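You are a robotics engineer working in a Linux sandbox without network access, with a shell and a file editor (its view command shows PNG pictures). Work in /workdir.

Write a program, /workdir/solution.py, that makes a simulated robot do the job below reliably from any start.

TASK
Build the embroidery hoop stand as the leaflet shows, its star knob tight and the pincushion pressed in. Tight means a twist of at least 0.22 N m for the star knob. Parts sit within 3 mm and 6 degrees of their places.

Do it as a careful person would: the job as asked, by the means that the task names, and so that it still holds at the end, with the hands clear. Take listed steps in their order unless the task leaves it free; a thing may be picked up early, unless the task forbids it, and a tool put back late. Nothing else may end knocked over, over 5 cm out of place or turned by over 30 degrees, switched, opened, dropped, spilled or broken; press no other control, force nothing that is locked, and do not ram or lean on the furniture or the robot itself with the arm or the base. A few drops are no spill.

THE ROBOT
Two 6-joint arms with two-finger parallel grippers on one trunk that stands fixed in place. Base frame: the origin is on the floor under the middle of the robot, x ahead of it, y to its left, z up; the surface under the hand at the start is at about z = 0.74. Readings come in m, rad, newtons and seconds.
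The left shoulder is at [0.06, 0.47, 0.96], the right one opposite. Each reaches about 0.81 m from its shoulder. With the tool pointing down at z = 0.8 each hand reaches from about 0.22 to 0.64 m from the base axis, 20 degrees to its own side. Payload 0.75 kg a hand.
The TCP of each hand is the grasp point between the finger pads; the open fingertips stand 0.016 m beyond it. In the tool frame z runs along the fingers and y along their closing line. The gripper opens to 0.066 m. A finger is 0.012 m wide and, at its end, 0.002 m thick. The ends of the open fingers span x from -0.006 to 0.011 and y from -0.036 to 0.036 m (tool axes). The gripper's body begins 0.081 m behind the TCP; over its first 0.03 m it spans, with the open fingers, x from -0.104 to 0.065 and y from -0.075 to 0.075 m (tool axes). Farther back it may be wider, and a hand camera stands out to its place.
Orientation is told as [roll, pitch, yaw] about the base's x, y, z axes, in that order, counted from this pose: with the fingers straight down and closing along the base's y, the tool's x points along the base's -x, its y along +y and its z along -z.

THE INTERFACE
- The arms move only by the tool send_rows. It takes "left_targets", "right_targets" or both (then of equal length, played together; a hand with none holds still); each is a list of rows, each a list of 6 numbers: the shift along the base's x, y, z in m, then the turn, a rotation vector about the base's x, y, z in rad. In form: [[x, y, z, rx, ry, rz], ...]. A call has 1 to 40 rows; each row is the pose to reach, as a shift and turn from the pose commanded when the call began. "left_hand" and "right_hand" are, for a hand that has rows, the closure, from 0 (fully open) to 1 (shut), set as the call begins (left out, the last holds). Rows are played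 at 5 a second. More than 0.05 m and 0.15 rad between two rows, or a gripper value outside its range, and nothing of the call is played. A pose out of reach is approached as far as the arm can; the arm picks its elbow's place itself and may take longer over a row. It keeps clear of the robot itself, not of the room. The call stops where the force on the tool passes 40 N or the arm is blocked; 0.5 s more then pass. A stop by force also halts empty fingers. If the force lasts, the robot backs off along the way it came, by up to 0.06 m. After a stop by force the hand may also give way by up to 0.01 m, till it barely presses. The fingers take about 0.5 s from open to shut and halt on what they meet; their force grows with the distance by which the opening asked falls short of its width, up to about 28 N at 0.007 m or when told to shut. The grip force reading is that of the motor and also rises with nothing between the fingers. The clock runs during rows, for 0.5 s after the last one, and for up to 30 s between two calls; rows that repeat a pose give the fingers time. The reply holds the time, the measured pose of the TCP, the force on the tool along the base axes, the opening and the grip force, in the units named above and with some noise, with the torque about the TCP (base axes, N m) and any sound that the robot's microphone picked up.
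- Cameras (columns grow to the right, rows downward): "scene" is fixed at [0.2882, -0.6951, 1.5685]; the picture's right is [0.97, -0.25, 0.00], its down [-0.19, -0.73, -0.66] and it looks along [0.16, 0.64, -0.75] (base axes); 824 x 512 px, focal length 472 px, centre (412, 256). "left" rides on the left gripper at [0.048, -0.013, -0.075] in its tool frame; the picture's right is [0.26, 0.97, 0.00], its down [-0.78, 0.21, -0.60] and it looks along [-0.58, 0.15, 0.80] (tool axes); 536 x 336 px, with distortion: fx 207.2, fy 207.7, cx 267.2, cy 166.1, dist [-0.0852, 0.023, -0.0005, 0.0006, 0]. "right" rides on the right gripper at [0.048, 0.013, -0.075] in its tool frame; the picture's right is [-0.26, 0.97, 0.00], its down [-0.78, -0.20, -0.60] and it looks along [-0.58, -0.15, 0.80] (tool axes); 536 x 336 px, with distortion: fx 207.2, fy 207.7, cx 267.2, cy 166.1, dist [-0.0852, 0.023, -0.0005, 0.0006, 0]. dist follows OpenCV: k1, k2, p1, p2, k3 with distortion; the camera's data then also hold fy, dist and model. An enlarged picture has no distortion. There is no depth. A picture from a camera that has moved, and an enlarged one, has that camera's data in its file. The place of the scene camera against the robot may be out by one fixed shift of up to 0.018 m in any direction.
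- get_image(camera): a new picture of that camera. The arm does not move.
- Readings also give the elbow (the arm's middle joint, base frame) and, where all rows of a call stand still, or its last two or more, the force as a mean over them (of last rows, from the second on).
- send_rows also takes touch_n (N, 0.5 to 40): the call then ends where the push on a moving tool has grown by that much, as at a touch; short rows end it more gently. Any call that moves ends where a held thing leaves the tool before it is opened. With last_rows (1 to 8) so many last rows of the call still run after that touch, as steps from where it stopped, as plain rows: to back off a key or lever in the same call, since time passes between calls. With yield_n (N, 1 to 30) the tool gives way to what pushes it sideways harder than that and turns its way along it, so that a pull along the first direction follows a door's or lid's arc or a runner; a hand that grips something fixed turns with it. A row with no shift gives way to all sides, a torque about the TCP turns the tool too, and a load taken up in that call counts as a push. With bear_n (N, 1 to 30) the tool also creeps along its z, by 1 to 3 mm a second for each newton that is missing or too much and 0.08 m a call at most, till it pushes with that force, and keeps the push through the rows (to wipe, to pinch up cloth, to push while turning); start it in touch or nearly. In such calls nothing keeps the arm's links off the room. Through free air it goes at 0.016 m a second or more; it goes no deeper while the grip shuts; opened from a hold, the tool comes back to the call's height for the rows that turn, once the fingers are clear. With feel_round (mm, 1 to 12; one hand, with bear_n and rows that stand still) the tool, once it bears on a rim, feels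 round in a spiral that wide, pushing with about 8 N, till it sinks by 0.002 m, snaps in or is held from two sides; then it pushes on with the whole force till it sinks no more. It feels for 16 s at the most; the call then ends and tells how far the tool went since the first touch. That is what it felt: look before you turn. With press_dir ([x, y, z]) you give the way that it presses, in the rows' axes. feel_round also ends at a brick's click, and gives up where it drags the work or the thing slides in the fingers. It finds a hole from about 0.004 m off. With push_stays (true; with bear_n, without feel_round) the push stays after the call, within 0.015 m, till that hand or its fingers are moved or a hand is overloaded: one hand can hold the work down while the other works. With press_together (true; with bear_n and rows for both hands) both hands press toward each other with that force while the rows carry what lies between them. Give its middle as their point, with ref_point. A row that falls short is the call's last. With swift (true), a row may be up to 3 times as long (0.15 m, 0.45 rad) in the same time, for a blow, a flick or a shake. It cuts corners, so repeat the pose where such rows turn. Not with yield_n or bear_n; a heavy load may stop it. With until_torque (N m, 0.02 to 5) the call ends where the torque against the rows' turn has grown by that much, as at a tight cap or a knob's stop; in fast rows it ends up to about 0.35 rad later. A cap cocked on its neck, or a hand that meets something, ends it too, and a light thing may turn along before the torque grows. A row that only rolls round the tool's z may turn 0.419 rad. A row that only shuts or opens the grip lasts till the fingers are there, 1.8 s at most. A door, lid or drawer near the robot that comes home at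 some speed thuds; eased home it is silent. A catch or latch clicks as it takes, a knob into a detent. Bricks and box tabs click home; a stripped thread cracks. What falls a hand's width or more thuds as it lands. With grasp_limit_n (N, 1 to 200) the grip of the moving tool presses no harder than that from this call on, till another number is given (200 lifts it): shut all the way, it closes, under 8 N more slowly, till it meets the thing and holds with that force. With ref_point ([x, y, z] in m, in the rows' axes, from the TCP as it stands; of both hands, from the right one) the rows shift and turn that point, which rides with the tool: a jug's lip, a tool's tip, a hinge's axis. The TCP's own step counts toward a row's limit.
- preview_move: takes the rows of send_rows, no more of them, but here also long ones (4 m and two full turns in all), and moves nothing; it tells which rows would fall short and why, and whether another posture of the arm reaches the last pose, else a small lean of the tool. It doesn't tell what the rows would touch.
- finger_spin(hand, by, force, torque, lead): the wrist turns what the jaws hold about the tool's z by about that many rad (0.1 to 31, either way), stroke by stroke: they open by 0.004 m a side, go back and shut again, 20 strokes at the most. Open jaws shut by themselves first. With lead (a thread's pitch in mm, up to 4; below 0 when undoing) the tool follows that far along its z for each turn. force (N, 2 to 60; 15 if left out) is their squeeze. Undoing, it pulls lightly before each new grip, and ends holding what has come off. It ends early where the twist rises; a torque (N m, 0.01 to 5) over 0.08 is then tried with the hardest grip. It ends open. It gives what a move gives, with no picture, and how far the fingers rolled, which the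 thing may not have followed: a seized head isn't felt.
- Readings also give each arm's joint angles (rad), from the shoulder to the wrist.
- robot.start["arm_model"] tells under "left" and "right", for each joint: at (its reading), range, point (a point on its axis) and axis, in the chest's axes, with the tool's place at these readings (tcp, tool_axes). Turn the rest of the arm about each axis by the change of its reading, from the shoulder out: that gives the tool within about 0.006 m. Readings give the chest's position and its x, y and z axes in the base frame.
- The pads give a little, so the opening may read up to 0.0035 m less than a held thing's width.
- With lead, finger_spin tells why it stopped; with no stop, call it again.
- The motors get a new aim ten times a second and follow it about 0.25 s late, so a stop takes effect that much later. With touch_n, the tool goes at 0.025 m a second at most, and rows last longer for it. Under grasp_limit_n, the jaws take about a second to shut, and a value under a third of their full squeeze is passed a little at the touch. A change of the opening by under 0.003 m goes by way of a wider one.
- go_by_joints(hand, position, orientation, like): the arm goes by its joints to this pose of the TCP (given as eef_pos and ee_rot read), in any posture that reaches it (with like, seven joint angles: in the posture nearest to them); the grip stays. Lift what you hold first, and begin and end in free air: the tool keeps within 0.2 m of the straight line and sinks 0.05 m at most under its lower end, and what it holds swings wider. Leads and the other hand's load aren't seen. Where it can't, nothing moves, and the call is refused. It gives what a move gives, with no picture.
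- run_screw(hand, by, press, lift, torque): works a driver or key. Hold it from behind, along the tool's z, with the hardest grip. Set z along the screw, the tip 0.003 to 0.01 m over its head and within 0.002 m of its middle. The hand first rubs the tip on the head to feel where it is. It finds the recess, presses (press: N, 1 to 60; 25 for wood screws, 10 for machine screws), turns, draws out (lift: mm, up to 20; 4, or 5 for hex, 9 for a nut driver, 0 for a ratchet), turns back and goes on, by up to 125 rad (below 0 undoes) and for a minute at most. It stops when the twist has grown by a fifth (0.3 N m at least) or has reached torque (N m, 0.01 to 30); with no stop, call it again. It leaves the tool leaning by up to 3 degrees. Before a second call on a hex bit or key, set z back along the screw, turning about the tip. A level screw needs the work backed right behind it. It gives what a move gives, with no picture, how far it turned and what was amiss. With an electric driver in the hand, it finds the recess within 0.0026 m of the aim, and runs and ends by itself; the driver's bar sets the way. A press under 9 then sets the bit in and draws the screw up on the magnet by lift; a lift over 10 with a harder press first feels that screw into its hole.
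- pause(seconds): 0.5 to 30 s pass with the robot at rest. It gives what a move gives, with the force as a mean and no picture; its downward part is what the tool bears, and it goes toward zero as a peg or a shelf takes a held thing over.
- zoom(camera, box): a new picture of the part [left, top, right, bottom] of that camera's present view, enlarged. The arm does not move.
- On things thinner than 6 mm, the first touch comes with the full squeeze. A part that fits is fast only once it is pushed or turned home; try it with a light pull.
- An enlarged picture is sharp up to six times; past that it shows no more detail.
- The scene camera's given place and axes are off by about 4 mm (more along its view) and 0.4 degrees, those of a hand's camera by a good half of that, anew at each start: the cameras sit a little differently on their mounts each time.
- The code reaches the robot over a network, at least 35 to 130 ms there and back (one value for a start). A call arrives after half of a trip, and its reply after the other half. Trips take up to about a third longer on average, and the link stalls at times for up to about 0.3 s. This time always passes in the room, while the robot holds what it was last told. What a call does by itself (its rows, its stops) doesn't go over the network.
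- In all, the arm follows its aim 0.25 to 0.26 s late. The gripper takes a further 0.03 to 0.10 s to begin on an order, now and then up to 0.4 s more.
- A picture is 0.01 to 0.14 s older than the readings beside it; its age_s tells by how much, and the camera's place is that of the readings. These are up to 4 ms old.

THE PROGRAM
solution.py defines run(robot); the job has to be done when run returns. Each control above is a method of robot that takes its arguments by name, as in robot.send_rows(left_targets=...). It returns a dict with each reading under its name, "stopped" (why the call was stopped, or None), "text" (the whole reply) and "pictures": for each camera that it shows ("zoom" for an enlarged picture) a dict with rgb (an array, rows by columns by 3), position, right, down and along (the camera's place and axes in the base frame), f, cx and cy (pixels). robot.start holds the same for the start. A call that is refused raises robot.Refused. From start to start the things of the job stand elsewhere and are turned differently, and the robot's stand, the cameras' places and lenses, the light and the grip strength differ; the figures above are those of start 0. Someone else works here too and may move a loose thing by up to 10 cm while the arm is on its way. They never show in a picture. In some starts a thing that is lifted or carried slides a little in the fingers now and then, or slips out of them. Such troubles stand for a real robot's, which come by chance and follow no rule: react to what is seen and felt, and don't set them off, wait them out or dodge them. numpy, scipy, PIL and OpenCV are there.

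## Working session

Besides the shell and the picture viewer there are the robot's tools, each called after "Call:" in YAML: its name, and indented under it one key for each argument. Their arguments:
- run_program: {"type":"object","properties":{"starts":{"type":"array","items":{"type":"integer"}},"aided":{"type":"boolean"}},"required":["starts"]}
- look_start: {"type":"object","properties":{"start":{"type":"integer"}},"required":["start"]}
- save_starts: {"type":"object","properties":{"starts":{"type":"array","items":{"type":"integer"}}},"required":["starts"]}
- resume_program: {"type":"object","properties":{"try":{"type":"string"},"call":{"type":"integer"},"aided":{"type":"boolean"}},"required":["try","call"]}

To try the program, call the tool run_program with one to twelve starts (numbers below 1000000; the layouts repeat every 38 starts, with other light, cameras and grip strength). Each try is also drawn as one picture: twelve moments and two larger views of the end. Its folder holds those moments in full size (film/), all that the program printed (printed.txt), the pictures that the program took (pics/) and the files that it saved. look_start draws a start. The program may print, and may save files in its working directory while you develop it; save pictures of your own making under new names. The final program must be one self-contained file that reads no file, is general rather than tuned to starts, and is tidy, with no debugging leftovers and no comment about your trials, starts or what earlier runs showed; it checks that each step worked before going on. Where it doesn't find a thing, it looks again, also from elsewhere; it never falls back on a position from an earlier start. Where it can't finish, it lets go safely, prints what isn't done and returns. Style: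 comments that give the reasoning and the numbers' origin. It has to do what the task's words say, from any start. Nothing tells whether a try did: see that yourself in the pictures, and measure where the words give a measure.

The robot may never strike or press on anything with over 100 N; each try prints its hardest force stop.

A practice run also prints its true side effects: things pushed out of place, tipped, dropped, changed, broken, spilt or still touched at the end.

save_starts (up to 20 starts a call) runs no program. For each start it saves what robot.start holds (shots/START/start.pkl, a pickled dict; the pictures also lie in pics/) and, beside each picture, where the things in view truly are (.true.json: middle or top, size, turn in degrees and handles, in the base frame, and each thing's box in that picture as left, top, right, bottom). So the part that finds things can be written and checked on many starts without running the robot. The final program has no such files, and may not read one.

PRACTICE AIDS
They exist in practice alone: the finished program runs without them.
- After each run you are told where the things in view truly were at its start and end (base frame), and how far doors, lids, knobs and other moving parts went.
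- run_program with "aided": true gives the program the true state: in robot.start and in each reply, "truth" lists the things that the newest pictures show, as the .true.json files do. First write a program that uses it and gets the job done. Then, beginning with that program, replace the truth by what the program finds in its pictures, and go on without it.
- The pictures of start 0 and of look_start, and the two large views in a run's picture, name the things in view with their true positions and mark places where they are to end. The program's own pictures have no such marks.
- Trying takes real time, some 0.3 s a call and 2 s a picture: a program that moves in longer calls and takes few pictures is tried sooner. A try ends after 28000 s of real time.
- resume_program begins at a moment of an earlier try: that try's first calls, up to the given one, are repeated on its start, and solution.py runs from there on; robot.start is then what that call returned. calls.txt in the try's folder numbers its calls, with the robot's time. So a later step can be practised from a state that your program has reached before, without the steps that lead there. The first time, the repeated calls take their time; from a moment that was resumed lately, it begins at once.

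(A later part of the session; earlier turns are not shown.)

```bash
cd /workdir; cat src/a_geom.py src/b_shape.py src/c_parts.py
```

```text
import collections
import contextlib
import functools
import itertools

import cv2
import numpy as np
from scipy.spatial import ConvexHull
from scipy.spatial.transform import Rotation

MM = 1e-3
DEG = np.pi / 180
TABLE_Z = 0.74  # given with the robot
EX, EY, EZ = np.eye(3)


# ---------------------------------------------------------------- poses

def turn(vector):
    return cv2.Rodrigues(np.asarray(vector, float))[0]


def turn_of(R):
    return Rotation.from_matrix(R).as_rotvec()


def pose(R=np.eye(3), at=(0, 0, 0)):
    T = np.eye(4)
    T[:3, :3], T[:3, 3] = R, at
    return T


def upright(at, yaw=0.0):
    return pose(turn(EZ * yaw), at)


def inverse(T):
    return pose(T[:3, :3].T, -T[:3, :3].T @ T[:3, 3])


def carry(T, points):
    """The points as placed by a pose, or by each of a stack of poses."""
    return np.asarray(points) @ T[..., :3, :3].swapaxes(-1, -2) + (T[:, None, :3, 3] if T.ndim > 2 else T[:3, 3])


def shifted(T, by):
    """Either may be a stack."""
    step = np.zeros(np.shape(by)[:-1] + (4, 4))
    step[..., :3, 3] = by
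    return T + step


def nudged(T, twist):
    """T shifted by twist[:3] and turned about its own origin by twist[3:]."""
    return pose(turn(twist[3:]) @ T[:3, :3], T[:3, 3] + twist[:3])


def twist_between(A, B):
    """The twist with nudged(A, twist) == B."""
    return np.r_[B[:3, 3] - A[:3, 3], turn_of(B[:3, :3] @ A[:3, :3].T)]


def length(v):
    return np.linalg.norm(v, axis=-1)


def unit(v):
    return v / np.maximum(length(v), 1e-12)[..., None]


def swing(a, b):
    """The smallest rotation that takes the direction a to the direction b."""
    axis = np.cross(a, b)
    if length(axis) < 1e-9:
        axis = np.cross(a, np.eye(3)[np.argmin(np.abs(a))]) * 1e-9
    return turn(unit(axis) * np.arctan2(length(axis), a @ b))


def tilt_of(T):
    return np.arccos(np.clip(T[2, 2], -1, 1))


def yaw_of(T):
    return np.arctan2(T[1, 0], T[0, 0])


def heading(angle):
    return np.stack([np.cos(angle), np.sin(angle), 0 * angle], -1)


def grid(*axes):
    return np.stack(np.meshgrid(*axes, indexing="ij"), -1).reshape(-1, len(axes))


# ---------------------------------------------------------------- shapes

class Shape:
    """A solid made of convex pieces (given in mm), with points along its edges.

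    The distance function tells what hides what and what would touch what; the
    edge points are what is looked for in the pictures.
    """

    def __init__(self, spacing):
        self.spacing = spacing * MM
        self.solids, self.holes, self.paints = [], [], []
        self._sharp, self._round, self._skin = [], [np.zeros((0, 12))], []

    def _between(self, a, b):
        n = max(1, int(length(b - a) / self.spacing + 0.47))
        return a + (b - a) * ((np.arange(n) + 0.5) / n)[:, None]

    def _add(self, distance, paint):
        if paint is None:
            self.holes.append(distance)
        else:
            self.solids.append(distance)
            self.paints.append(paint)
        return self

    def hull(self, corners, paint):
        """The convex hull of the corners; without a paint it is cut away."""
        corners = np.asarray(corners, float) * MM
        hull = ConvexHull(corners)
        planes = hull.equations
        for i, (face, neighbours) in enumerate(zip(hull.simplices, hull.neighbors)):
            for k, j in enumerate(neighbours):
                if i < j and planes[i, :3] @ planes[j, :3] < 0.99:
                    a, b = corners[np.delete(face, k)]
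                    self._sharp += [np.r_[p, unit(b - a)] for p in self._between(a, b)]
        planes = np.unique(planes.round(9), axis=0)
        return self._add(lambda P: (planes[:, :3] @ P.T + planes[:, 3:]).max(0), paint)

    def box(self, x, y, z, paint):
        return self.hull(list(itertools.product(x, y, z)), paint)

    def lathe(self, profile, paint, at=(0, 0), lobes=0.0, smooth=False):
        """A convex, anticlockwise (radius, height) profile turned about a vertical axis.

        lobes is the depth of a five-fold wave in the radius; a smooth profile
        has no corners to be seen.
        """
        profile, lobes = np.asarray(profile, float) * MM, lobes * MM
        centre = np.r_[at, 0] * MM
        ends = np.roll(profile, -1, 0)
        normals = unit(ends - profile)[:, ::-1] * [1, -1]
        real = (profile[:, 0] > 0) | (ends[:, 0] > 0)

        def ring(r, z, angle):
            wave = lobes * np.cos(5 * angle)
            along = (r + wave)[:, None] * heading(angle + np.pi / 2) \
                - (5 * lobes * np.sin(5 * angle))[:, None] * heading(angle)
            return centre + (r + wave)[:, None] * heading(angle) + z * EZ, unit(along)

        # A curved face shows an edge only where it turns away from the eye. Keep
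        # the seams between its facets, with the normals to either side.
        for k in np.flatnonzero(profile[:, 0] > 0):
            angles = np.linspace(0, 2 * np.pi, max(14, int(2 * np.pi * profile[k, 0] / self.spacing)), endpoint=False)
            if smooth:
                sides = [nr * heading(angles) + nz * EZ for nr, nz in normals[[k - 1, k]]]
                self._round.append(np.hstack([*ring(*profile[k], angles), *sides]))
            else:
                self._sharp += list(np.hstack(ring(*profile[k], angles)))
        seams = np.arange(72) * 5 * DEG
        for a, b in zip(profile[real], ends[real]):
            dr, dz = unit(b - a)
            for r, z in self._between(a, b) if abs(dz) > 1e-6 else []:
                sides = [unit(np.cross(ring(r, z, angle)[1], dr * heading(angle) + dz * EZ))
                         for angle in (seams - 2.5 * DEG, seams + 2.5 * DEG)]
                self._round.append(np.hstack([ring(r, z, seams)[0], dr * heading(seams) + dz * EZ, *sides]))
        normals, offsets = normals[real], (normals * profile).sum(1)[real, None]

        def distance(P):
            x, y = P[:, 0] - centre[0], P[:, 1] - centre[1]
            r = np.sqrt(x * x + y * y) - (lobes * np.cos(5 * np.arctan2(y, x)) if lobes else 0)
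            return (normals[:, :1] * r + normals[:, 1:] * P[:, 2] - offsets).max(0)

        return self._add(distance, paint)

    def rod(self, r, z0, z1, paint, at=(0, 0), bore=0.0, bevel=(0, 0)):
        """A cylinder or tube, with bevels at its lower and upper outer edge."""
        low = [(r - bevel[0], z0), (r, z0 + bevel[0])] if bevel[0] else [(r, z0)]
        high = [(r, z1 - bevel[1]), (r - bevel[1], z1)] if bevel[1] else [(r, z1)]
        return self.lathe([(bore, z0)] + low + high + [(bore, z1)], paint, at)

    def distance(self, P):
        """Signed distance of points from the surface (a lower bound near corners)."""
        d = np.min([solid(P) for solid in self.solids], 0)
        for hole in self.holes:
            d = np.maximum(d, -hole(P))
        return d

    def done(self):
        """Drop the edges that are buried or cut away, by probing all round each."""
        sharp = np.array(self._sharp)
        P, along = sharp[:, :3], sharp[:, 3:]
        u = unit(np.cross(along, [0.31, 0.52, 0.79]))
        angle = (np.arange(24) + 0.5) * 15 * DEG
        probes = np.cos(angle)[:, None, None] * u + np.sin(angle)[:, None, None] * np.cross(along, u)
        free = self.distance((P + 0.15 * MM * probes).reshape(-1, 3)).reshape(24, -1) > 0
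        count = free.sum(0)
        keep = (count > 2) & (count < 22) & (np.abs(count - 12) > 1)
        self.sharp = np.hstack([P, along, unit((probes * free[..., None]).sum(0))])[keep]
        seams = np.vstack(self._round)
        out = unit(seams[:, 6:9] + seams[:, 9:])
        keep = (self.distance(seams[:, :3] + 0.1 * MM * out) > 0) \
            & (self.distance(seams[:, :3] - 0.1 * MM * out) < 0)
        self.seams = np.hstack([seams[:, :6], out, seams[:, 6:]])[keep]
        points = np.vstack([self.sharp[:, :3], self.seams[:, :3]])
        self.low, self.high = points.min(0), points.max(0)
        self.centre = (self.low + self.high) / 2
        self.radius = length(points - self.centre).max()
        points = points[np.argsort(-length(points - self.centre))]  # so that thinning keeps the corners
        self.points, self.few = (points[np.unique((points / (cell * MM)).round(), axis=0, return_index=True)[1]]
                                 for cell in (4, 11))
        return self

    def sketch(self):
        """A few edge points with their tangents, the main paint, and 32 points each within and just round the shape."""
        rng = np.random.default_rng(0)
        lines = np.vstack([self.sharp[:, :6], rng.permutation(self.seams[:, :6])[::24]])
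        gap = 3 * MM + 0.03 * self.radius
        points = rng.uniform(self.low - gap * np.array([2, 2, 0]), self.high + gap * np.array([2, 2, 0]), (6000, 3))
        distance = self.distance(points)
        inside = points[distance < -1.2 * MM]
        paints = np.array(self.paints)[np.argmin([solid(inside) for solid in self.solids], 0)]
        paint = max(self.paints, key=lambda paint: inside[paints == paint, 2].sum())  # what is on top shows most
        spots = np.vstack([inside[paints == paint][:32], points[(distance > gap) & (distance < 2 * gap)][:32]])
        return lines[np.linspace(0, len(lines) - 1, 64).astype(int)], paint, spots

    def edges(self, eye):
        """Rows of (point, tangent, outward, is outline) for the edges that face the eye."""
        to_eye = unit(eye - self.sharp[:, :3]) * 0.2 * MM
        facing = self.distance(self.sharp[:, :3] + to_eye) > 0
        outline = self.distance(self.sharp[:, :3] - to_eye) > 0
        to_eye = eye - self.seams[:, :3]
        limb = (to_eye * self.seams[:, 9:12]).sum(1) * (to_eye * self.seams[:, 12:]).sum(1) < 0
        return np.vstack([np.c_[self.sharp, outline][facing], np.c_[self.seams[limb, :9], np.ones(limb.sum())]])

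    def hides(self, P, eye, margin=0.0):
        """Which of the points are hidden from the eye by this shape grown by margin."""
        way, far = unit(eye - P), length(eye - P)
        slope = np.where(np.abs(way) < 1e-9, 1e-9, way)
        a, b = (self.low - margin - P) / slope, (self.high + margin - P) / slope
        t = np.maximum(np.minimum(a, b).max(1), 0.3 * MM)
        end = np.minimum(np.maximum(a, b).min(1), far - 20 * MM)
        hidden = np.zeros(len(P), bool)
        live = np.flatnonzero(t < end)
        for step in range(40):
            if not len(live):
                break
            d = self.distance(P[live] + t[live, None] * way[live]) - margin
            hidden[live[d < 0]] = True
            t[live] += np.maximum(d, (0.5 + 0.15 * step) * MM)
            live = live[(d >= 0) & (t[live] < end[live])]
        return hidden


class Body:
    """Something with a pose in its parent's frame, or in the room's if it has none."""

    def __init__(self, name, shape=None, local=np.eye(4), parent=None, margin=0.0):
        self.name, self.shape, self.local, self.parent = name, shape, local, parent
        self.margin = margin  # how much larger than its shape it may look
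        self.plain = 0.56  # true matches bear out 0.6 to 0.8 of the edges, false ones up to 0.5

    @property
    def T(self):
        return self.local if self.parent is None else self.parent.T @ self.local

    @property
    def centre(self):
        return carry(self.T, self.shape.centre)

    @property
    def points(self):
        return carry(self.T, self.shape.points)

    def chain(self):
        return [self] + (self.parent.chain() if self.parent else [])

    def attach(self, parent):
        T = self.T
        self.parent, self.local = parent, T if parent is None else inverse(parent.T) @ T

    def distance(self, P):
        return self.shape.distance(carry(inverse(self.T), P))


# ---------------------------------------------------------------- the kit and the gripper
# All sizes are in mm, measured from enlarged pictures. A part's origin is the
# middle of its underside, with z up as it sits in the finished stand.

POST, PIN, SOCKET = (-35, 0), (82, 42), (82, -38)  # places on the base
LEG_CIRCLE = 60  # radius on which the four legs stand
SLABS = {"board": 16, "base": 24}  # what other things can lie on, and how high
TENONS = {"leg": 11, "pincushion": 10}  # what can stand in a hole, and how deep
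HOMES = {"leg": [(x, -60) for x in (-90, -30, 30, 90)], "pincushion": [(0, 55)]}  # those holes, in the legs' board
PEGS = [(-30, -120), (90, -120)]  # spare pegs on that board


def base_shape():
    return (Shape(3).box((-115, 115), (-75, 75), (2.6, 24), "wood")  # the slab stands on low feet
            .box((-44, -26), (-6, 6), (24, 71.2), "steel")
            .box((-43, -27), (-5, 5), (71.2, 73), "steel")
            .rod(3.85, 73, 91.2, "steel", at=POST, bevel=(0, 1))
            .rod(2.7, 24, 54, "brass", at=PIN, bevel=(0, 1))
            .rod(6.5, 12, 24, None, at=SOCKET).done())


def cross_arm_shape(paint, notch, web, slot):
    shape = Shape(2.5).box((-76, 76), (-16, 16), (0, 14), paint).box((-16.45, 16.45), (-16, 16), notch, None)
    shape.box((-slot[0], slot[0]), (-slot[1], slot[1]), web, None)
    for x in (-LEG_CIRCLE, LEG_CIRCLE):
        shape.rod(4.3, 0, 14, None, at=(x, 0))
    return shape.done()


def inner_hoop_shape():
    shape = Shape(3).rod(76, 3, 17, "wood", bore=69, bevel=(0, 1.5)).rod(80.5, 0, 3, "wood", bore=69)
    for k in (1, -1):
        shape.box((50 * k, 72 * k), (-10, 10), (0, 12), "wood").rod(4.7, 0, 12, None, at=(k * LEG_CIRCLE, 0))
        shape.box((-10, 10), (50 * k, 72 * k), (0, 12), "wood").rod(4.7, 0, 12, None, at=(0, k * LEG_CIRCLE))
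    return shape.done()


def outer_hoop_shape():
    shape = Shape(3).rod(83, 0, 13.7, "dark", bore=76.8)
    for k in (1, -1):
        shape.box((5.2 * k, 10.8 * k), (-94, -81), (2.3, 11.5), "brass")
    thumb_screw = [(x, -89.7 + 4.5 * np.cos(a), 7 + 4.5 * np.sin(a))
                   for x in (-24, -14) for a in np.arange(6) * 60 * DEG]
    return shape.hull(thumb_screw, "brass").done()


def knob_shape():
    return (Shape(1.5).lathe([(0, 8), (18, 8), (18, 22), (0, 22)], "black", lobes=1.3)
            .rod(18.6, 7, 8, "black").rod(9, 0, 7, "black").done())


def cushion_shape():
    dome = [(19.9 * np.cos(a), 28.4 + 15.3 * np.sin(a)) for a in np.arange(-12, 90, 10) * DEG]
    return (Shape(2).rod(5.9, 0, 10, "wood", bevel=(1, 0)).rod(19.6, 10, 25.3, "wood", bevel=(2.4, 0))
            .lathe([(0, dome[0][1]), *dome, (0, 43.7)], "red", smooth=True).done())


def spool_shape():
    return (Shape(1.5).rod(13, 0, 3.1, "wood", bore=3.5).rod(10, 3.1, 36.9, "rose", bore=3.5)
            .rod(12.4, 5.2, 34.8, "rose", bore=3.5).rod(13, 36.9, 40, "wood", bore=3.5).done())


def leg_shape():
    return (Shape(1.5).rod(4, 0, 11, "wood", bevel=(1, 0)).rod(7, 11, 82, "wood")
            .rod(4, 82, 92, "wood", bevel=(0, 1)).done())


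SHAPES = {
    "base": base_shape(),
    "board": Shape(5).box((-120, 120), (-150, 150), (0, 16), "green").done(),
    "peg": Shape(2).rod(3.2, 16, 29, "wood").done(),
    "spool": spool_shape(),
    "pincushion": cushion_shape(),
    "column": Shape(2).rod(20.8, 0, 36, "dark", bore=11.1).done(),
    "dark arm": cross_arm_shape("dark", notch=(7, 14), web=(0, 7), slot=(9.45, 6.45)),
    "pale arm": cross_arm_shape("wood", notch=(0, 7), web=(7, 14), slot=(6.45, 9.45)),
    "washer": Shape(1.5).rod(13.6, 0, 6, "brass", bore=4.25).done(),
    "knob": knob_shape(),
    "leg": leg_shape(),
    "inner hoop": inner_hoop_shape(),
    "outer hoop": outer_hoop_shape(),
}


def finger_shape(side, sections):
    """A piece of a finger, in the tool's axes, from sections (z, x from, x to, y from, y to)."""
    corners = [(x, side * y, z) for z, x0, x1, y0, y1 in sections for x in (x0, x1) for y in (y0, y1)]
    return Shape(2).hull(corners, "black")


FINGER = [(16, -1.27, 8.27, 0, 2), (-15, -11.6, 15.15, 2.65, 13.5), (-35, -18, 20, 4, 22),
          (-42, -21, 28, 5, 24), (-52, -22, 28, 5, 25), (-58, -17, 21, 6, 25), (-72, -17, 21, 6, 25)]
FINGER_PIECES = {side: [finger_shape(side, FINGER[a:b]).done() for a, b in ((0, 2), (1, 3), (2, 6), (5, 7))]
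                 for side in (1, -1)}


def palm_shape():
    shape = Shape(6).box((-18, 23), (-75, 75), (-93, -71), "black").box((-24, 26), (-75, 75), (-98, -93), "black")
    shape.box((-36, 33), (-35, 35), (-215, -90), "black")
    camera, bracket = [(23, -83), (49, -94), (64, -83), (55, -72)], [(-100, -97), (-111, -119), (-68, -140), (-36, -125)]
    for outline, half_width in ((camera, 24), (bracket, 30)):
        shape.hull([(x, y, z) for x, z in outline for y in (-half_width, half_width)], "black")
    return shape.done()


PALM = palm_shape()
```

```bash
cd /workdir; cat src/d_vision.py src/f_cell.py
```

```text
# ---------------------------------------------------------------- fitting shapes to pictures

FAINT = 0.02  # grain and noise have slopes of about 0.01 a pixel, real edges of 0.03 and more


def camera_pose(picture):
    axes = np.column_stack([picture["right"], picture["down"], picture["along"]])
    u, _, vt = np.linalg.svd(axes)
    return pose(u @ vt, picture["position"])


def sample(image, uv):
    """Bilinear values at (rows, columns, 2) places; pixel centres lie at half numbers."""
    uv = (uv - 0.5).astype(np.float32)
    return cv2.remap(image, uv[..., 0], uv[..., 1], cv2.INTER_LINEAR, borderMode=cv2.BORDER_CONSTANT)


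class View:
    """An enlarged (so undistorted) picture and the camera body that took it."""

    # Log brightness and two log colour ratios. The ratios count more, as shadows
    # and wood grain hardly change them.
    CHANNELS = np.array([[1 / 3, 1 / 3, 1 / 3], [1.3, -1.3, 0], [0, 1.0, -1.0]], np.float32)

    def __init__(self, picture, camera):
        self.rgb, self.camera = picture["rgb"], camera
        self.f, self.c = picture["f"], np.array([picture["cx"], picture["cy"]])
        self.size = np.array(self.rgb.shape[1::-1])
        self.image = cv2.transform(np.log(self.rgb.astype(np.float32) + 30), self.CHANNELS)
        self.covered = np.zeros(self.rgb.shape[:2], np.uint8)  # where the robot is in the way
        self._slopes, self._fields = {}, []

    def slopes(self, level):
        """The picture's gradient across and down, at 1 / 2**level of its size."""
        if level not in self._slopes:
            w, h = self.size >> level
            image = cv2.resize(self.image[:h << level, :w << level], (w, h), interpolation=cv2.INTER_AREA)
            image = cv2.GaussianBlur(image, (0, 0), 0.6 if level else 0.9)
            self._slopes[level] = [cv2.Sobel(image, -1, dx, 1 - dx, scale=1 / 8) for dx in (1, 0)]
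        return self._slopes[level]

    def field(self, level):
        """Edge directions (as doubled angles), smeared over about 2**level pixels."""
        if not self._fields:
            gx, gy = self.slopes(0)
            power = (gx * gx + gy * gy).sum(2, keepdims=True)
            doubled = np.dstack([(gx * gx - gy * gy).sum(2), 2 * (gx * gy).sum(2)])
            self._fields.append(doubled * power / (power ** 2 + FAINT ** 4))
            self._fields[0][self.covered > 0] = 0
        while len(self._fields) <= level:
            w, h = self.size >> len(self._fields)
            blurred = cv2.GaussianBlur(self._fields[-1], (0, 0), 1.4)[:2 * h, :2 * w]
            self._fields.append(1.6 * cv2.resize(blurred, (w, h), interpolation=cv2.INTER_AREA))
        return self._fields[level]

    def agreement(self, uv, normal, blur):
        """How well edges with these normals agree with the picture within blur pixels of uv."""
        level = int(np.clip(np.log2(blur) + 0.5, 0, 5))
        found = sample(self.field(level), uv / 2 ** level)
        nx, ny = normal[..., 0], normal[..., 1]
        return np.clip(found[..., 0] * (nx * nx - ny * ny) + found[..., 1] * 2 * nx * ny, -0.3, 1)

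    @property
    def eye(self):
        return self.camera.T[:3, 3]

    def project(self, P):
        Q = carry(inverse(self.camera.T), P)
        depth = np.maximum(Q[..., 2], 1 * MM)
        return self.c + self.f * Q[..., :2] / depth[..., None], depth

    def holds(self, uv):
        inside = np.clip(uv, 3, self.size - 3)
        return (uv == inside).all(-1) & (self.covered[inside[..., 1].astype(int), inside[..., 0].astype(int)] == 0)

    def cover(self, points):
        """Disregard the part of the picture that the points span."""
        uv, depth = self.project(points)
        uv = uv[depth > 5 * MM].clip(-1e4, 1e4).astype(np.int32)
        if len(uv) > 2:
            outline = cv2.convexHull(uv)
            cv2.fillConvexPoly(self.covered, outline, 1)
            cv2.polylines(self.covered, [outline], True, 1, 14)


def hidden_from(eye, P, blockers):
    hidden = np.zeros(len(P), bool)
    sights = unit(P - eye)
    for body in blockers:
        back = inverse(body.T)
        to_body = body.centre - eye
        near = to_body @ to_body - (sights @ to_body) ** 2 < (body.shape.radius + body.margin) ** 2
        live = np.flatnonzero(near & ~hidden)
        if len(live):
            hidden[live] = body.shape.hides(carry(back, P[live]), carry(back, eye), body.margin)
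    return hidden


class Trace:
    """The visible edge points of one body in one view, and the edges found near them."""

    def __init__(self, view, body, blockers):
        self.view, self.body = view, body
        T = body.T
        eye = carry(inverse(T), view.eye)
        edges = body.shape.edges(eye)
        edges = edges[view.holds(view.project(carry(T, edges[:, :3]))[0])]
        starts = edges[:, :3] + 0.2 * MM * edges[:, 6:9]
        blockers = [b for b in blockers if b is not body and b is not view.camera.parent]
        self.edges = edges[~body.shape.hides(starts, eye) & ~hidden_from(view.eye, carry(T, starts), blockers)]
        self.locate()

    def locate(self):
        view, T = self.view, self.body.T
        self.uv, depth = view.project(carry(T, self.edges[:, :3]))
        along = view.project(carry(T, self.edges[:, :3] + 0.1 * MM * self.edges[:, 3:6]))[0] - self.uv
        self.normal = unit(along)[:, ::-1] * [1, -1]
        self.scale = view.f / depth
        # Points closer together than 6 px tell nothing new, and inner creases
        # are fainter and less sharply placed than outlines.
        spacing = length(along) * self.body.shape.spacing / (0.1 * MM)
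        self.share = np.minimum(spacing / 6, 1) * np.where(self.edges[:, 9] > 0, 1, 0.4)

    def look(self, reach):
        """Find the edges in the picture within reach (m) across each point."""
        view = self.view
        self.locate()
        self.reach = np.maximum(reach * self.scale, 2.5)
        level = int(np.clip(np.log2(np.median(self.reach) / 5), 0, 3))
        n = min(int(self.reach.max()) >> level, 16) + 2
        steps = np.arange(-n, n + 1)
        places = self.uv[:, None] / 2 ** level + steps[:, None] * self.normal[:, None]
        gx, gy = (sample(g, places) for g in view.slopes(level))
        nx, ny = self.normal.T[..., None, None]
        slope = length(gx * nx + gy * ny)
        before, here, after = slope[:, :-2], slope[:, 1:-1], slope[:, 2:]
        clear = np.maximum(here - 1.2 * length(gx * ny - gy * nx)[:, 1:-1], 0)
        peak = (here > before) & (here >= after)
        # Sharpening leaves faint echoes beside a strong edge.
        floor = np.maximum(FAINT, 0.35 * clear.max(1, keepdims=True))
        self.strength = peak * clear ** 2 / (clear ** 2 + floor ** 2)
        fine = 0.5 * (after - before) / np.maximum(2 * here - before - after, 1e-9)
        self.offset = (steps[1:-1] + np.clip(fine, -0.5, 0.5)) * 2 ** level

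    def match(self, tightness):
        """Points in the room, their distance (px) from the likeliest edge, and its credit."""
        P = carry(self.body.T, self.edges[:, :3])
        moved = ((self.view.project(P)[0] - self.uv) * self.normal).sum(1)
        gap = self.offset - moved[:, None]
        width = np.maximum(self.reach * tightness, 1.0)[:, None]
        credit = self.strength * np.exp(-0.5 * (gap / width) ** 2)
        best = np.arange(len(P)), credit.argmax(1)
        return P, gap[best], credit[best]

    def pull(self, P):
        """How a shift of each point in the room moves it across its edge (px per m)."""
        C = self.view.camera.T
        Q = carry(inverse(C), P)
        inward = -(self.normal * Q[:, :2]).sum(1) / Q[:, 2]
        return (np.c_[self.normal, inward] * (self.view.f / Q[:, 2:])) @ C[:3, :3].T


def spread(shift, tilt, yaw=None, height=None):
    """Standard deviations (mm, degrees) of a pose as a twist."""
    return np.r_[np.array([shift, shift, shift if height is None else height]) * MM,
                 np.array([tilt, tilt, tilt if yaw is None else yaw]) * DEG]


def lying(shift, yaw):
    """The spread of something that can only slide on what it lies on."""
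    return spread(shift, 0.03, yaw, 0.05)


class Fit:
    """Moves the free bodies until the seen bodies' edges lie on those in the pictures.

    free maps each body that may move (a part, a hand, a camera) to the spread of
    its pose, in its parent's axes; reaches are the search widths (mm), coarse to
    fine. Afterwards support() tells how well each body was borne out.
    """

    def __init__(self, views, seen, free, blockers=(), reaches=(5, 2.5, 1.2, 0.6), priors=None):
        self.free = free
        self.priors = {body: body.local for body in free} | (priors or {})
        self.slot = {body: list(range(6 * i, 6 * i + 6)) for i, body in enumerate(free)}
        for i, reach in enumerate(reaches):
            if i == 0 or i == len(reaches) - 2:
                traces = [Trace(view, body, blockers) for view in views for body in seen]
                self.traces = [trace for trace in traces if len(trace.edges) > 3]
            for trace in self.traces:
                trace.look(reach * MM)
            for tightness in (0.7, 0.45, 0.3) if free else ():
                self._step(tightness)

    def _step(self, tightness):
        stiffness = 1 / np.concatenate(list(self.free.values())) ** 2
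        self.information = np.diag(stiffness)
        drive = stiffness * np.concatenate([twist_between(b.local, self.priors[b]) for b in self.free])
        for trace in self.traces:
            P, gap, credit = trace.match(tightness)
            pull = trace.pull(P)
            columns, J = [], [np.zeros((len(P), 0))]
            seen, seeing = trace.body.chain(), trace.view.camera.chain()
            for body in self.free:
                sign = (body in seen) - (body in seeing)
                if sign:
                    axes = sign * (body.parent.T[:3, :3] if body.parent else np.eye(3))
                    columns += self.slot[body]
                    J += [pull @ axes, np.cross(P - body.T[:3, 3], pull) @ axes]
            J = np.hstack(J)
            # An edge is good to 0.4 px and a model to 0.1 mm, and neighbours err alike,
            # so about six points count as one measurement.
            variance = 6 * (0.4 ** 2 + (0.1 * MM * trace.scale) ** 2 + (0.15 * trace.reach * tightness) ** 2)
            weight = trace.share * credit / variance
            self.information[np.ix_(columns, columns)] += J.T @ (J * weight[:, None])
            drive[columns] += J.T @ (gap * weight)
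        step = np.linalg.solve(self.information, drive)
        for body in self.free:
            body.local = nudged(body.local, step[self.slot[body]])

    def support(self, *bodies, view=None):
        """(share of the bodies' visible edges that was found, how many points that is)."""
        found = total = 0.0
        for trace in self.traces:
            if trace.body in bodies and view in (None, trace.view):
                found += trace.share @ trace.match(0.6)[2]
                total += trace.share.sum()
        return found / max(total, 1.0), found

    def covariance(self, body):
        return np.linalg.inv(self.information)[np.ix_(self.slot[body], self.slot[body])]


def search(views, seen, body, sigma, blockers=(), blurs=(3, 3, 1.5, 1.5, 0.8)):
    """Move one body to where the seen edges agree best with the pictures.

    Fit only finds the nearest agreement; this tries poses all over the spread
    sigma and breeds the best of them, looking ever more sharply (blurs, mm).
    """
    axes = body.parent.T[:3, :3] if body.parent else np.eye(3)
    groups = []
    for view, other in itertools.product(views, seen):
        sign = (body in other.chain()) - (body in view.camera.chain())
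        trace = Trace(view, other, blockers) if sign else None
        if trace and len(trace.edges) > 3:
            every = len(trace.edges) // 120 + 1
            P = carry(other.T, trace.edges[::every, :3])
            motions = [np.broadcast_to(a, P.shape) for a in axes.T] + [np.cross(a, P - body.T[:3, 3]) for a in axes.T]
            uv = trace.uv[::every]
            J = np.array([(view.project(P + sign * 1e-5 * m)[0] - uv).ravel() * 1e5 for m in motions])
            groups.append((view, uv, J, trace.normal[::every], trace.share[::every] * every, np.median(trace.scale)))
    if not groups:
        return
    total = sum(group[4].sum() for group in groups)
    rng = np.random.default_rng(0)
    tries = rng.normal(size=(2500, 6)) * rng.uniform(0, 1.3, (2500, 1))
    for blur in blurs:
        merit = sum(view.agreement(uv + (tries * sigma @ J).reshape(len(tries), -1, 2), normal, blur * MM * scale)
                    @ share for view, uv, J, normal, share, scale in groups) / total
        best = tries[np.argsort(0.003 * (tries ** 2).sum(1) - merit)[:40]]
        a, b, c = rng.integers(len(best), size=(3, 800))
        size = rng.uniform(0, 0.6, (800, 1))
        tries = np.vstack([best, best[a] + size * (best[b] - best[c] + 0.15 * blur * rng.normal(size=(800, 6)))])
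    body.local = nudged(body.local, best[0] * sigma)


# ---------------------------------------------------------------- two arms among things

@functools.lru_cache(None)
def gripper_skin(width):
    """Points all over the gripper (opening in mm), each with the clearance that it needs."""
    inside = grid(*[np.arange(a + 3 * MM, b, 14 * MM) for a, b in zip(PALM.low, PALM.high)])
    depth = -PALM.distance(inside)
    points = np.vstack([shape.points + EY * k * width / 2 * MM for k in (1, -1) for shape in FINGER_PIECES[k]]
                       + [PALM.points, inside[(depth > 0) & (depth < 14 * MM)]])
    size = np.select([points[:, 2:] > 0, points[:, 2:] > -40 * MM], [3 * MM, 7 * MM], 14 * MM)
    points = points[np.unique(np.c_[(points / size).round(), size], axis=0, return_index=True)[1]]
    z, x0, x1, _, y = FINGER[0]
    points = np.vstack([points, grid([x0, x1], [-width / 2 - y, width / 2 + y], [z]) * MM])
    return np.c_[points, np.interp(points[:, 2] / MM, [-80, -15, 14], [8, 2, 0.5]) * MM]


# Balls of about 45 mm radius that cover the gripper, for keeping the arms apart.
GRIPPER_BALLS = np.array([(0, 25, -15), (0, -25, -15), (10, 50, -85), (10, -50, -85), (35, 0, -85),
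                          (-70, 0, -110), (0, 0, -140)]) * MM


class Cell:
    """The two hands, the fixed camera and the things whose places are known."""

    def __init__(self, robot):
        self.robot = robot
        self.hands = [Hand(robot, "left"), Hand(robot, "right")]
        self.scene = Body("scene", local=camera_pose(robot.start["pictures"]["scene"]))
        self.things, self.no_go = [], []

    def other(self, hand):
        return self.hands[hand is self.hands[0]]

    @property
    def blockers(self):
        return self.things + self.hands[0].pieces + self.hands[1].pieces

    def snap(self, camera, points=None):
        """An enlarged picture that frames the points, or the camera's whole view."""
        lens = self.robot.start["pictures"][camera.name]
        size = np.array(lens["rgb"].shape[1::-1])
        middle, half = size / 2, size / 2
        if points is not None:
            Q = carry(inverse(camera.T), points)
            xy = Q[:, :2] / np.maximum(Q[:, 2:], 5 * MM)
            r2 = np.minimum((xy ** 2).sum(1, keepdims=True), 3)
            k1, k2 = lens.get("dist", (0, 0))[:2]
            uv = np.clip(lens["f"] * xy * (1 + k1 * r2 + k2 * r2 ** 2) + [lens["cx"], lens["cy"]], 0, size)
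            half = size / 2 * np.clip(1.15 * (np.ptp(uv, axis=0) / size).max(), 1 / 6, 1)
            middle = np.clip((uv.min(0) + uv.max(0)) / 2, half, size - half)
        box = [int(round(v)) for v in (*(middle - half), *(middle + half))]
        return View(self.robot.zoom(camera=camera.name, box=box)["pictures"]["zoom"], camera)

    def keep(self, view):
        """Make the view independent of where the arms go next."""
        for hand in self.hands:
            for piece in hand.pieces[view.camera is hand.camera:]:
                view.cover(piece.points)
            shoulder, elbow, wrist = hand.links(hand.q)
            limbs = [(shoulder - 0.2 * EZ, shoulder, 0.09), (shoulder, elbow, 0.055), (elbow, wrist, 0.045)]
            for a, b, radius in limbs if view.camera is not hand.camera else ():
                ball = radius * unit(grid(*[(-1, 0, 1)] * 3))
                view.cover(np.vstack([a + ball, b + ball]))
        if view.camera.parent:
            view.camera = Body(view.camera.name, local=view.camera.local, parent=Body("hand", local=view.camera.parent.T))
        return view

    def all(self, name):
        return [body for body in self.things if body.name == name]

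    def family(self, root):
        return [body for body in self.things if root in body.chain()]

    def standing(self, *but):
        """The things that no hand holds."""
        return [body for body in self.things if not set(body.chain()) & {*but, *self.hands}]

    def skin(self, hand):
        skin = gripper_skin(round(hand.width / MM))
        if hand.held is None:
            return skin
        load = carry(hand.held.local, hand.held.shape.points[::2])
        return np.vstack([skin, np.c_[load, np.zeros(len(load))]])

    def clearance(self, tools, skin, bodies):
        """For each of a stack of tool poses, the room to spare round the skin (20 mm at most)."""
        P = carry(tools, skin[:, :3]).reshape(-1, 3)
        x, y, z = P.T.copy()
        room, least, most = z - TABLE_Z, P.min(0), P.max(0)
        for body in bodies + self.no_go:
            points = body.points
            low, high = points.min(0) - 25 * MM, points.max(0) + 25 * MM
            if (low < most).all() and (high > least).all():
                near = np.flatnonzero((z < high[2]) & (x > low[0]) & (x < high[0]) & (y > low[1]) & (y < high[1]))
                room[near] = np.minimum(room[near], body.distance(P[near]))
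        return np.minimum((room.reshape(len(tools), -1) - skin[:, 3]).min(1), 20 * MM)

    def balls(self, hand, T):
        shoulder, elbow, wrist = hand.links(hand.joints(T))
        balls = [np.linspace(shoulder, elbow, 7), np.linspace(elbow, wrist, 7), carry(T, GRIPPER_BALLS)]
        if hand.held:
            shape = hand.held.shape
            core = shape.centre + (shape.points[::12] - shape.centre) * max(1 - 35 * MM / shape.radius, 0)
            balls.append(carry(T @ hand.held.local, core))
        return np.vstack(balls)

    def arms_apart(self, hand, T, other_T=None):
        other = self.other(hand)
        theirs = self.balls(other, other.T if other_T is None else other_T)
        return length(self.balls(hand, T)[:, None] - theirs).min() - 90 * MM

    def route(self, hand, T):
        """Poses that lead up, across above the tallest thing, and down to T."""
        skin = self.skin(hand)[:, :3]
        ceiling = max([TABLE_Z + 0.1] + [body.points[:, 2].max() for body in self.standing()]) + 22 * MM

        def climb(tool):
            lack = max(ceiling - (skin @ tool[2, :3]).min() - tool[2, 3], 0)
            return [hand.raised(tool, lift) for lift in np.linspace(0, lack, int(np.ceil(lack / 0.03)) + 1)]

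        up, down = climb(hand.T), climb(T)[::-1]
        a, b = hand.joints_for(up[-1]), hand.joints_for(down[0])
        # Rows may shift 0.05 m and turn 0.15 rad; the joints' shares can add up.
        swivel = 10 * length(twist_between(hand.tool(a), hand.tool(a + (b - a) / 10))[3:])
        n = int(max(np.abs(b - a)[:3].max() / 0.09, swivel / 0.13)) + 1
        return up[1:] + [climb(hand.truly(q, hand.errors))[-1] for q in np.linspace(a, b, n + 1)[1:-1]] + down

    def travel(self, hand, T, **options):
        route = self.route(hand, T)
        if min(self.arms_apart(hand, tool) for tool in route) < min(20 * MM, self.arms_apart(hand, hand.T) - 5 * MM):
            self.retire(self.other(hand))
        self.fly(hand, route, **options)

    def fly(self, hand, route, **options):
        hand.drift = np.eye(4)
        hand.follow(route, **options)

    def retire(self, hand):
        """Draw the hand back towards its own shoulder, out of the other's way."""
        waist = np.clip(hand.q[0], -0.7, 0.7)
        T = tool_pose(hand.shoulder + 0.24 * heading(waist) + 0.03 * EZ, waist - np.clip(hand.q[5], -1, 1), 0.2)
        self.fly(hand, self.route(hand, T))

    def unblock_scene(self, hand, points):
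        """Fold the arm up where it hides the fewest of the points from the fixed camera."""
        eye, out = self.scene.T[:3, 3], np.sign(hand.shoulder[1])
        sights = unit(points - eye)

        def cost(T):
            aside = length(np.cross((self.balls(hand, T) - eye)[:, None], sights)).min(0)
            return (aside < 55 * MM).mean() + 0.01 * abs(hand.joints(T)[0])

        self.travel(hand, min((hand.tool(np.array([out * waist, lean, 1.55 - lean, 0, 1.4, 0]))
                               for waist in (0, 0.6, 1.2, 1.8) for lean in (-0.5, -0.2, 0.05)), key=cost))
```

```bash
cd /workdir; cat src/e_hand.py
```

```text
# ---------------------------------------------------------------- one arm

class Trouble(Exception):
    """A step did not go as meant; the text says how."""


class Moved(Trouble):
    """A thing is not where it was."""

    def __init__(self, body):
        super().__init__(f"the {body.name} is not where it was")
        self.body = body


class Lost(Exception):
    """The job cannot go on; the text says why."""


OPEN = 0.066
TIPS = 16 * MM * EZ  # in the tool's axes
DOWN = np.diag([-1.0, 1, -1])  # the tool's axes at a reading of no turn
SIGHT = unit(np.array([-0.3, 0, 1]))  # a hand camera's line of sight just clear of the fingertips, in tool axes
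UPPER_ARM, FOREARM, WRIST = 0.30585, 0.3, 0.1997  # from arm_model
# Joints here are: waist, lean of the upper arm, bend of the elbow, and the wrist's
# roll, pitch and roll. The limits are arm_model's, less room for corrections; the
# pitch keeps clear of zero, where the two rolls would fall in line.
LOWEST = np.array([-2.0, -1.0, 0.39, -2.6, 0.25, -2.95])
HIGHEST = np.array([2.0, 1.38, 2.6, 2.6, 2.12, 2.95])
# Friction makes a moving joint trail its aim by this much (rad, from steps each way).
BAND = np.array([5.5, 12, 8.5, 2, 1.5, 5]) * 1e-3
STIFFNESS = np.array([150, 330, 300, 60, 140, 15])  # N m/rad, from the joints' give under pressing
ELBOW_CRANK = 0.1955  # rad between the upper arm and the line from shoulder to elbow, from arm_model
SHOULDER, ROLL = np.eye(6)[[1, 5]]
FINE = [1, 3, 4, 5]  # see approach()


def tool_pose(at, bearing, tilt=0.0):
    """The fingers down, then swung by tilt towards the bearing, with the camera on the near side."""
    return pose(turn(EZ * bearing) @ turn(-EY * tilt) @ DOWN, at)


class Hand(Body):
    """An arm with its gripper and camera. Its pose is the best guess of where the tool truly is."""

    def __init__(self, robot, side):
        super().__init__(side, PALM, margin=3 * MM)
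        self.robot = robot
        start = robot.start
        self.shoulder = np.add(start["chest position"], start["arm_model"][side]["point"][1])
        self.fingers = [(k, Body("finger", shape, parent=self, margin=(0.7 + i) * MM))
                        for k, shapes in FINGER_PIECES.items() for i, shape in enumerate(shapes)]
        self.tips = [body for k, body in self.fingers if body.shape is FINGER_PIECES[k][0]]
        self.held = self.grip = None
        self.errors, self.doubt = np.zeros(22), np.eye(22)  # see flaws()
        self.drift = np.eye(4)  # what the last look showed beyond those errors
        self.command = None
        self.note(start)
        self.told_mount = inverse(self.T) @ camera_pose(start["pictures"][side])
        self.camera = Body(side, local=self.told_mount, parent=self)

    @property
    def pieces(self):
        return [self] + [body for _, body in self.fingers]

    # Kinematics.

    def joints(self, T):
        """The joint angles for one tool pose or a stack of them, elbow up."""
        wrist = T[..., :3, 3] - WRIST * T[..., :3, 2] - self.shoulder
        waist = np.arctan2(wrist[..., 1], wrist[..., 0])
        bend = np.arccos(np.clip((length(wrist) ** 2 - UPPER_ARM ** 2 - FOREARM ** 2)
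                                 / (2 * UPPER_ARM * FOREARM), -1, 1))
        lean = np.arctan2(length(wrist[..., :2]), wrist[..., 2]) \
            - np.arctan2(FOREARM * np.sin(bend), UPPER_ARM + FOREARM * np.cos(bend))
        forearm = Rotation.from_euler("ZY", np.stack([waist, lean + bend], -1)).as_matrix()
        M = forearm.swapaxes(-1, -2) @ T[..., :3, :3]
        return np.stack([waist, lean, bend, np.arctan2(M[..., 1, 2], M[..., 0, 2]),
                         np.arccos(np.clip(M[..., 2, 2], -1, 1)), np.arctan2(M[..., 2, 1], -M[..., 2, 0])], -1)

    def links(self, q):
        """The places of shoulder, elbow and wrist."""
        elbow = self.shoulder + UPPER_ARM * (np.sin(q[1]) * heading(q[0]) + np.cos(q[1]) * EZ)
        return self.shoulder, elbow, elbow + FOREARM * (np.sin(q[1] + q[2]) * heading(q[0]) + np.cos(q[1] + q[2]) * EZ)

    def tool(self, q):
        R = turn(EZ * q[0]) @ turn(EY * (q[1] + q[2])) @ turn(EZ * q[3]) @ turn(EY * q[4]) @ turn(EZ * q[5])
        return pose(R, self.links(q)[2] + WRIST * R[:, 2])

    def jacobian(self, q, pivot=(0, 0, 0)):
        """How each joint shifts and turns a point given in the tool's axes."""
        T = [self.tool(q + 1e-5 * step) @ pose(at=pivot) for step in np.eye(7)[:, :6]]
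        return np.array([twist_between(T[6], moved) for moved in T[:6]]).T * 1e5

    def strain(self, T):
        """A cost that grows towards the joints' limits and is infinite beyond them."""
        q = self.joints_for(T)
        room = np.minimum(q - LOWEST, HIGHEST - q)
        cost = np.maximum(1 - room / [0.3, 0.1, 0.45, 0.6, 0.3, 0.2], 0) ** 2 @ [1, 1, 2, 1, 1, 2]
        return np.where(room.min(-1) > 0, cost, np.inf)

    def raised(self, T, by):
        """Tool poses lifted by so much, and drawn in as far as the reach demands."""
        T = shifted(T, by * EZ)
        for _ in range(6):
            q = self.joints_for(T)
            excess = (UPPER_ARM + FOREARM) * (np.cos(q[..., 2] / 2) - np.cos(LOWEST[2] / 2))
            if excess.max() < 0.5 * MM:
                break
            T[..., :3, 3] -= heading(q[..., 0]) * np.maximum(excess, 0)[..., None]
        return T

    def viewing(self, target, bearing, tilt, distance):
        """The tool pose whose camera has the target in plain sight at this distance."""
        R = tool_pose(0, bearing, tilt)[:3, :3]
        return pose(R, target - R @ (self.camera.local[:3, 3] + distance * SIGHT))

    # From the readings to the true pose.

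    def flaws(self, q, errors):
        """The stand's pose, the joints' misreadings at q, and the tool's seat on the wrist.

        The 22 errors count in their typical sizes. A joint misreads by its zero
        and by its give under the weight that it bears.
        """
        _, lean, bend, roll, pitch, _ = np.moveaxis(q, -1, 0)
        out, up = np.sin(lean + bend), np.cos(lean + bend)
        give = errors[17:] * DEG
        misreading = errors[:6] * 2 * DEG + np.stack([
            0 * out, give[0] * np.sin(lean) + give[1] * out, give[2] * out,
            give[3] * out * np.sin(roll) * np.sin(pitch),
            give[4] * (up * np.sin(pitch) + out * np.cos(roll) * np.cos(pitch)), 0 * out], -1)
        stand = nudged(pose(at=self.shoulder), np.r_[errors[6:11], 0] * spread(14, 0.5, 0, 8)) @ pose(at=-self.shoulder)
        return stand, misreading, nudged(np.eye(4), errors[11:17] * spread(4, 1))

    @property
    def root(self):
        """Where the shoulder truly is."""
        return carry(self.flaws(self.q, self.errors)[0], self.shoulder)

    def truly(self, q, errors):
        stand, misreading, seat = self.flaws(q, errors)
        return stand @ self.tool(q + misreading) @ seat

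    def joints_for(self, T):
        """The joints' readings at which the tool truly is at T (or at each of a stack)."""
        stand, _, seat = self.flaws(self.q, self.errors)
        q = self.joints(inverse(stand) @ T @ inverse(seat @ self.drift))
        return q - self.flaws(q - self.flaws(q, self.errors)[1], self.errors)[1]

    def effects(self, q):
        T = self.truly(q, self.errors)
        return np.array([twist_between(T, self.truly(q, self.errors + step)) for step in np.eye(22) / 100]).T * 100

    def learn(self, q, seen, covariance):
        """One Kalman step on the errors; what they leave unexplained is about 0.7 mm and 0.2 degrees."""
        A = self.effects(q)
        gain = self.doubt @ A.T @ np.linalg.inv(A @ self.doubt @ A.T + covariance + np.diag(spread(0.7, 0.2) ** 2))
        self.errors = self.errors + gain @ twist_between(self.truly(q, self.errors), seen)
        self.doubt = self.doubt - gain @ A @ self.doubt

    def uncertainty(self, q):
        A = self.effects(q)
        return np.sqrt(np.diag(A @ self.doubt @ A.T) + spread(1.2, 0.35) ** 2)

    def pose_at(self, q):
        return self.truly(q, self.errors) @ self.drift

    def stand_at(self, q):
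        self.q, self.local = q, self.pose_at(q)

    def place_at(self, read):
        """Angles are read in steps of 0.1 degree and places in steps of 0.1 mm: take both together."""
        steps = spread(0.1, 0.1)
        A = np.vstack([self.jacobian(self.angles) / steps[:, None], np.eye(6) / steps[3]])
        lack = np.r_[twist_between(self.tool(self.angles), read) / steps, np.zeros(6)]
        self.stand_at(self.angles + np.linalg.lstsq(A, lack, rcond=None)[0])

    def believe(self):
        """Keep the pose that a fit has just given this hand."""
        self.drift = inverse(self.truly(self.q, self.errors)) @ self.local

    def note(self, reply):
        self.reply = reply
        self.width = float(np.clip(reply[self.name + "_gripper_width"], 0, OPEN))
        for k, finger in self.fingers:
            finger.local = pose(at=EY * k * self.width / 2)
        waist, lean, _, bend, roll, pitch, spin = reply[self.name + "_joint angles"]
        k = -np.sign(self.shoulder[1])  # the left arm counts like a mirror image of the right
        self.angles = np.array([k * waist, lean + ELBOW_CRANK, bend - ELBOW_CRANK, k * roll, pitch, k * spin])
        axes = Rotation.from_euler("xyz", reply[self.name + "_ee_rot"]).as_matrix() @ DOWN
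        self.place_at(pose(axes, reply[self.name + "_eef_pos"]))

    # Moving.

    def aim(self, q, way=0):
        """The command that brings the joints to q against friction, and against their sag (rad, from steps each way)."""
        return self.tool(q + BAND * way - [0, 0.0065 + 0.02 * np.sin(q[1]), 0.01, 0, 0, 0])

    def anchor(self):
        """Rows count from the commanded pose, which is not told: command a known one, right here."""
        self.command = self.aim(self.q)
        try:
            self.note(self.robot.go_by_joints(
                hand=self.name, position=self.command[:3, 3].tolist(), like=self.reply[self.name + "_joint angles"],
                orientation=Rotation.from_matrix(self.command[:3, :3] @ DOWN).as_euler("xyz").tolist()))
        except self.robot.Refused:
            #D log('anchor refused', traceback.format_exc()[-200:])
            self.command = self.tool(self.q)  # which it is after most stops

    def send(self, commands, may_stop=False, **options):
        """Play the commands, and tell whether the robot stopped them, as it may if so allowed."""
        if self.command is None:
            self.anchor()
        rows, last = [], self.command
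        for T in commands:
            twist = twist_between(last, T)
            n = int(max(length(twist[:3]) / 0.048, length(twist[3:]) / 0.145)) + 1
            rows += [nudged(last, twist * (i + 1) / n) for i in range(n)]
            last = T
        while rows:
            twists = (twist_between(self.command, T) for T in rows[:40])
            batch = [twist.tolist() for twist in itertools.takewhile(lambda twist: length(twist[3:]) < 2.95, twists)]
            self.note(self.robot.send_rows(**{self.name + "_targets": batch}, **options))
            self.command, rows, stopped = rows[len(batch) - 1], rows[len(batch):], self.reply["stopped"]
            #D dump('sent', self.name, self.joints(self.command), self.q, self.angles, self.reply[self.name + '_wrist_force'], self.reply[self.name + '_torque'], self.reply['stopped'], options); 'ound' in self.reply['text'] and log('   HEARD', told(self.reply))
            if stopped or "bear_n" in options:
                self.command = None
            if self.held and not self.holds():
                raise Trouble(f"the {self.held.name} has slipped out of the fingers")
            if stopped and not may_stop:
                raise Trouble(f"the {self.name} arm stopped: {stopped}")
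            if stopped:
                return True
        return False

    def drive(self, path, **options):
        """Take the joints along the path and let them settle; then slacken their aims, or they would creep on."""
        commands, last, way = [], self.q, 0
        for q in path:
            way = np.clip(way + (q - last) / 1e-3, -1, 1)
            commands.append(self.aim(q, way))
            last = q
        if last[2] < 0.1 or abs(last[5]) > 3.08:
            raise Trouble(f"the {self.name} arm does not reach there")
        self.send(commands + commands[-1:] * 2 + [self.aim(last)], **options)

    def follow(self, path, **options):
        self.drive(self.joints_for(np.array(path)), **options)

    def line(self, T, step=10 * MM, **options):
        """Move straight to T, by about step a row and slowest at the end."""
        twist = twist_between(self.T, T)
        n = int(max(length(twist[:3]), 0.15 * length(twist[3:])) / step) + 2
        self.follow([nudged(self.T, twist * (1 - left ** 1.3)) for left in np.linspace(1, 0, n + 1)[1:]], **options)

    def rise(self, by, step=10 * MM, **options):
        self.line(self.raised(self.T, by), step, **options)

    def by_wrist(self, q, pivot):
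        """Joint angles that put the pivot where q does while waist and elbow stay as they are, and the lean that costs."""
        J, step = self.jacobian(q, pivot), self.q - q
        step[FINE] -= np.linalg.solve(J[[0, 1, 2, 5]][:, FINE], (J @ step)[[0, 1, 2, 5]])
        return q + step, length((J @ step)[3:])

    def approach(self, T, pivot=(0, 0, 0), beyond=0.0, lift=5 * MM):
        """Come down on T from just above it, and go on beyond; the pivot (tool's axes) lands within about 0.6 mm.

        The big joints stick and then jump by millimetres, the wrist hardly does. So
        waist and elbow stay stuck, the wrist aims, and the shoulder alone goes down.
        """
        ideal = self.joints_for(T)
        up = SHOULDER / self.jacobian(ideal, pivot)[2, 1]
        for tries_left in (2, 1, 0):
            q, lean = self.by_wrist(ideal, pivot)
            clear = self.q + SHOULDER * min((q + lift * up - self.q)[1], 0)
            if lean < 0.8 * DEG or not tries_left:
                break
            if (self.T - T)[2, 3] < 1.5 * MM:
                self.drive([self.q + lift * up])
            self.line(self.pose_at(ideal + lift * up))
        #D log('       approach lean %.2f after %d' % (lean / DEG, 2 - tries_left))
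        q = ideal + (q - ideal) * min(2 * DEG / lean, 1)
        top = (clear - q)[1] / up[1]
        self.drive([clear] + [q + height * up for height in (top, *np.linspace(top, -beyond, int((top + beyond) / (3 * MM)) + 2))])
        return q - beyond * up

    def wriggle(self, q, pivot, radius):
        """Keep bearing down as at q, while the wrist rubs the pivot round in a spiral."""
        steer = np.linalg.inv(self.jacobian(q, pivot)[[0, 1, 5], 3:])
        sizes = np.interp(np.arange(15), [0, 10, 14], [0.3, 1, 0])
        self.drive([q] + [q + np.r_[0, 0, 0, steer @ (size * (radius * heading(1.1 * k) + 1.5 * DEG * np.sin(1.7 * k) * EZ))]
                          for k, size in enumerate(sizes)])

    def feel_round(self):
        self.send([self.aim(self.q)] * 2, may_stop=True, bear_n=4, feel_round=4, press_dir=[0, 0, -1])

    def pressing(self, force, roll=0.0):
        """The command that presses the fingers straight down; a mere shift would also push sideways."""
        give = -force * self.jacobian(self.q, TIPS)[2] / STIFFNESS
        return self.aim(self.q + give + roll * ROLL, np.clip(give / 2e-3, -1, 1))

    def push(self, force):
        self.send([self.pressing(force * min(k / 6, 1)) for k in range(1, 12)], may_stop=True)
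        #D log('     push %d' % force, self.reply[self.name + '_wrist_force'], self.reply['stopped'], self.T[:3, 3] / MM)
        self.drive([self.q])

    def twist(self, by, step, **options):
        """Turn clockwise, bearing down with 8 N so that the base grips the table."""
        rolls = np.linspace(0, by, int(abs(by) / step) + 2)
        return self.send([self.pressing(8, roll) for roll in rolls], may_stop=True, **options)

    def torque(self):
        """What resists a clockwise turn."""
        return self.reply[self.name + "_torque"][2]

    def holds(self):
        return self.width > self.grip.width / 4

    def set_jaws(self, width):
        self.send([self.aim(self.q)] * 2, **self.jaws(width))

    def jaws(self, width):
        """The option that opens the jaws so far as a move begins."""
        return {self.name + "_hand": float(np.clip(1 - width / OPEN, 0, 1))}
```

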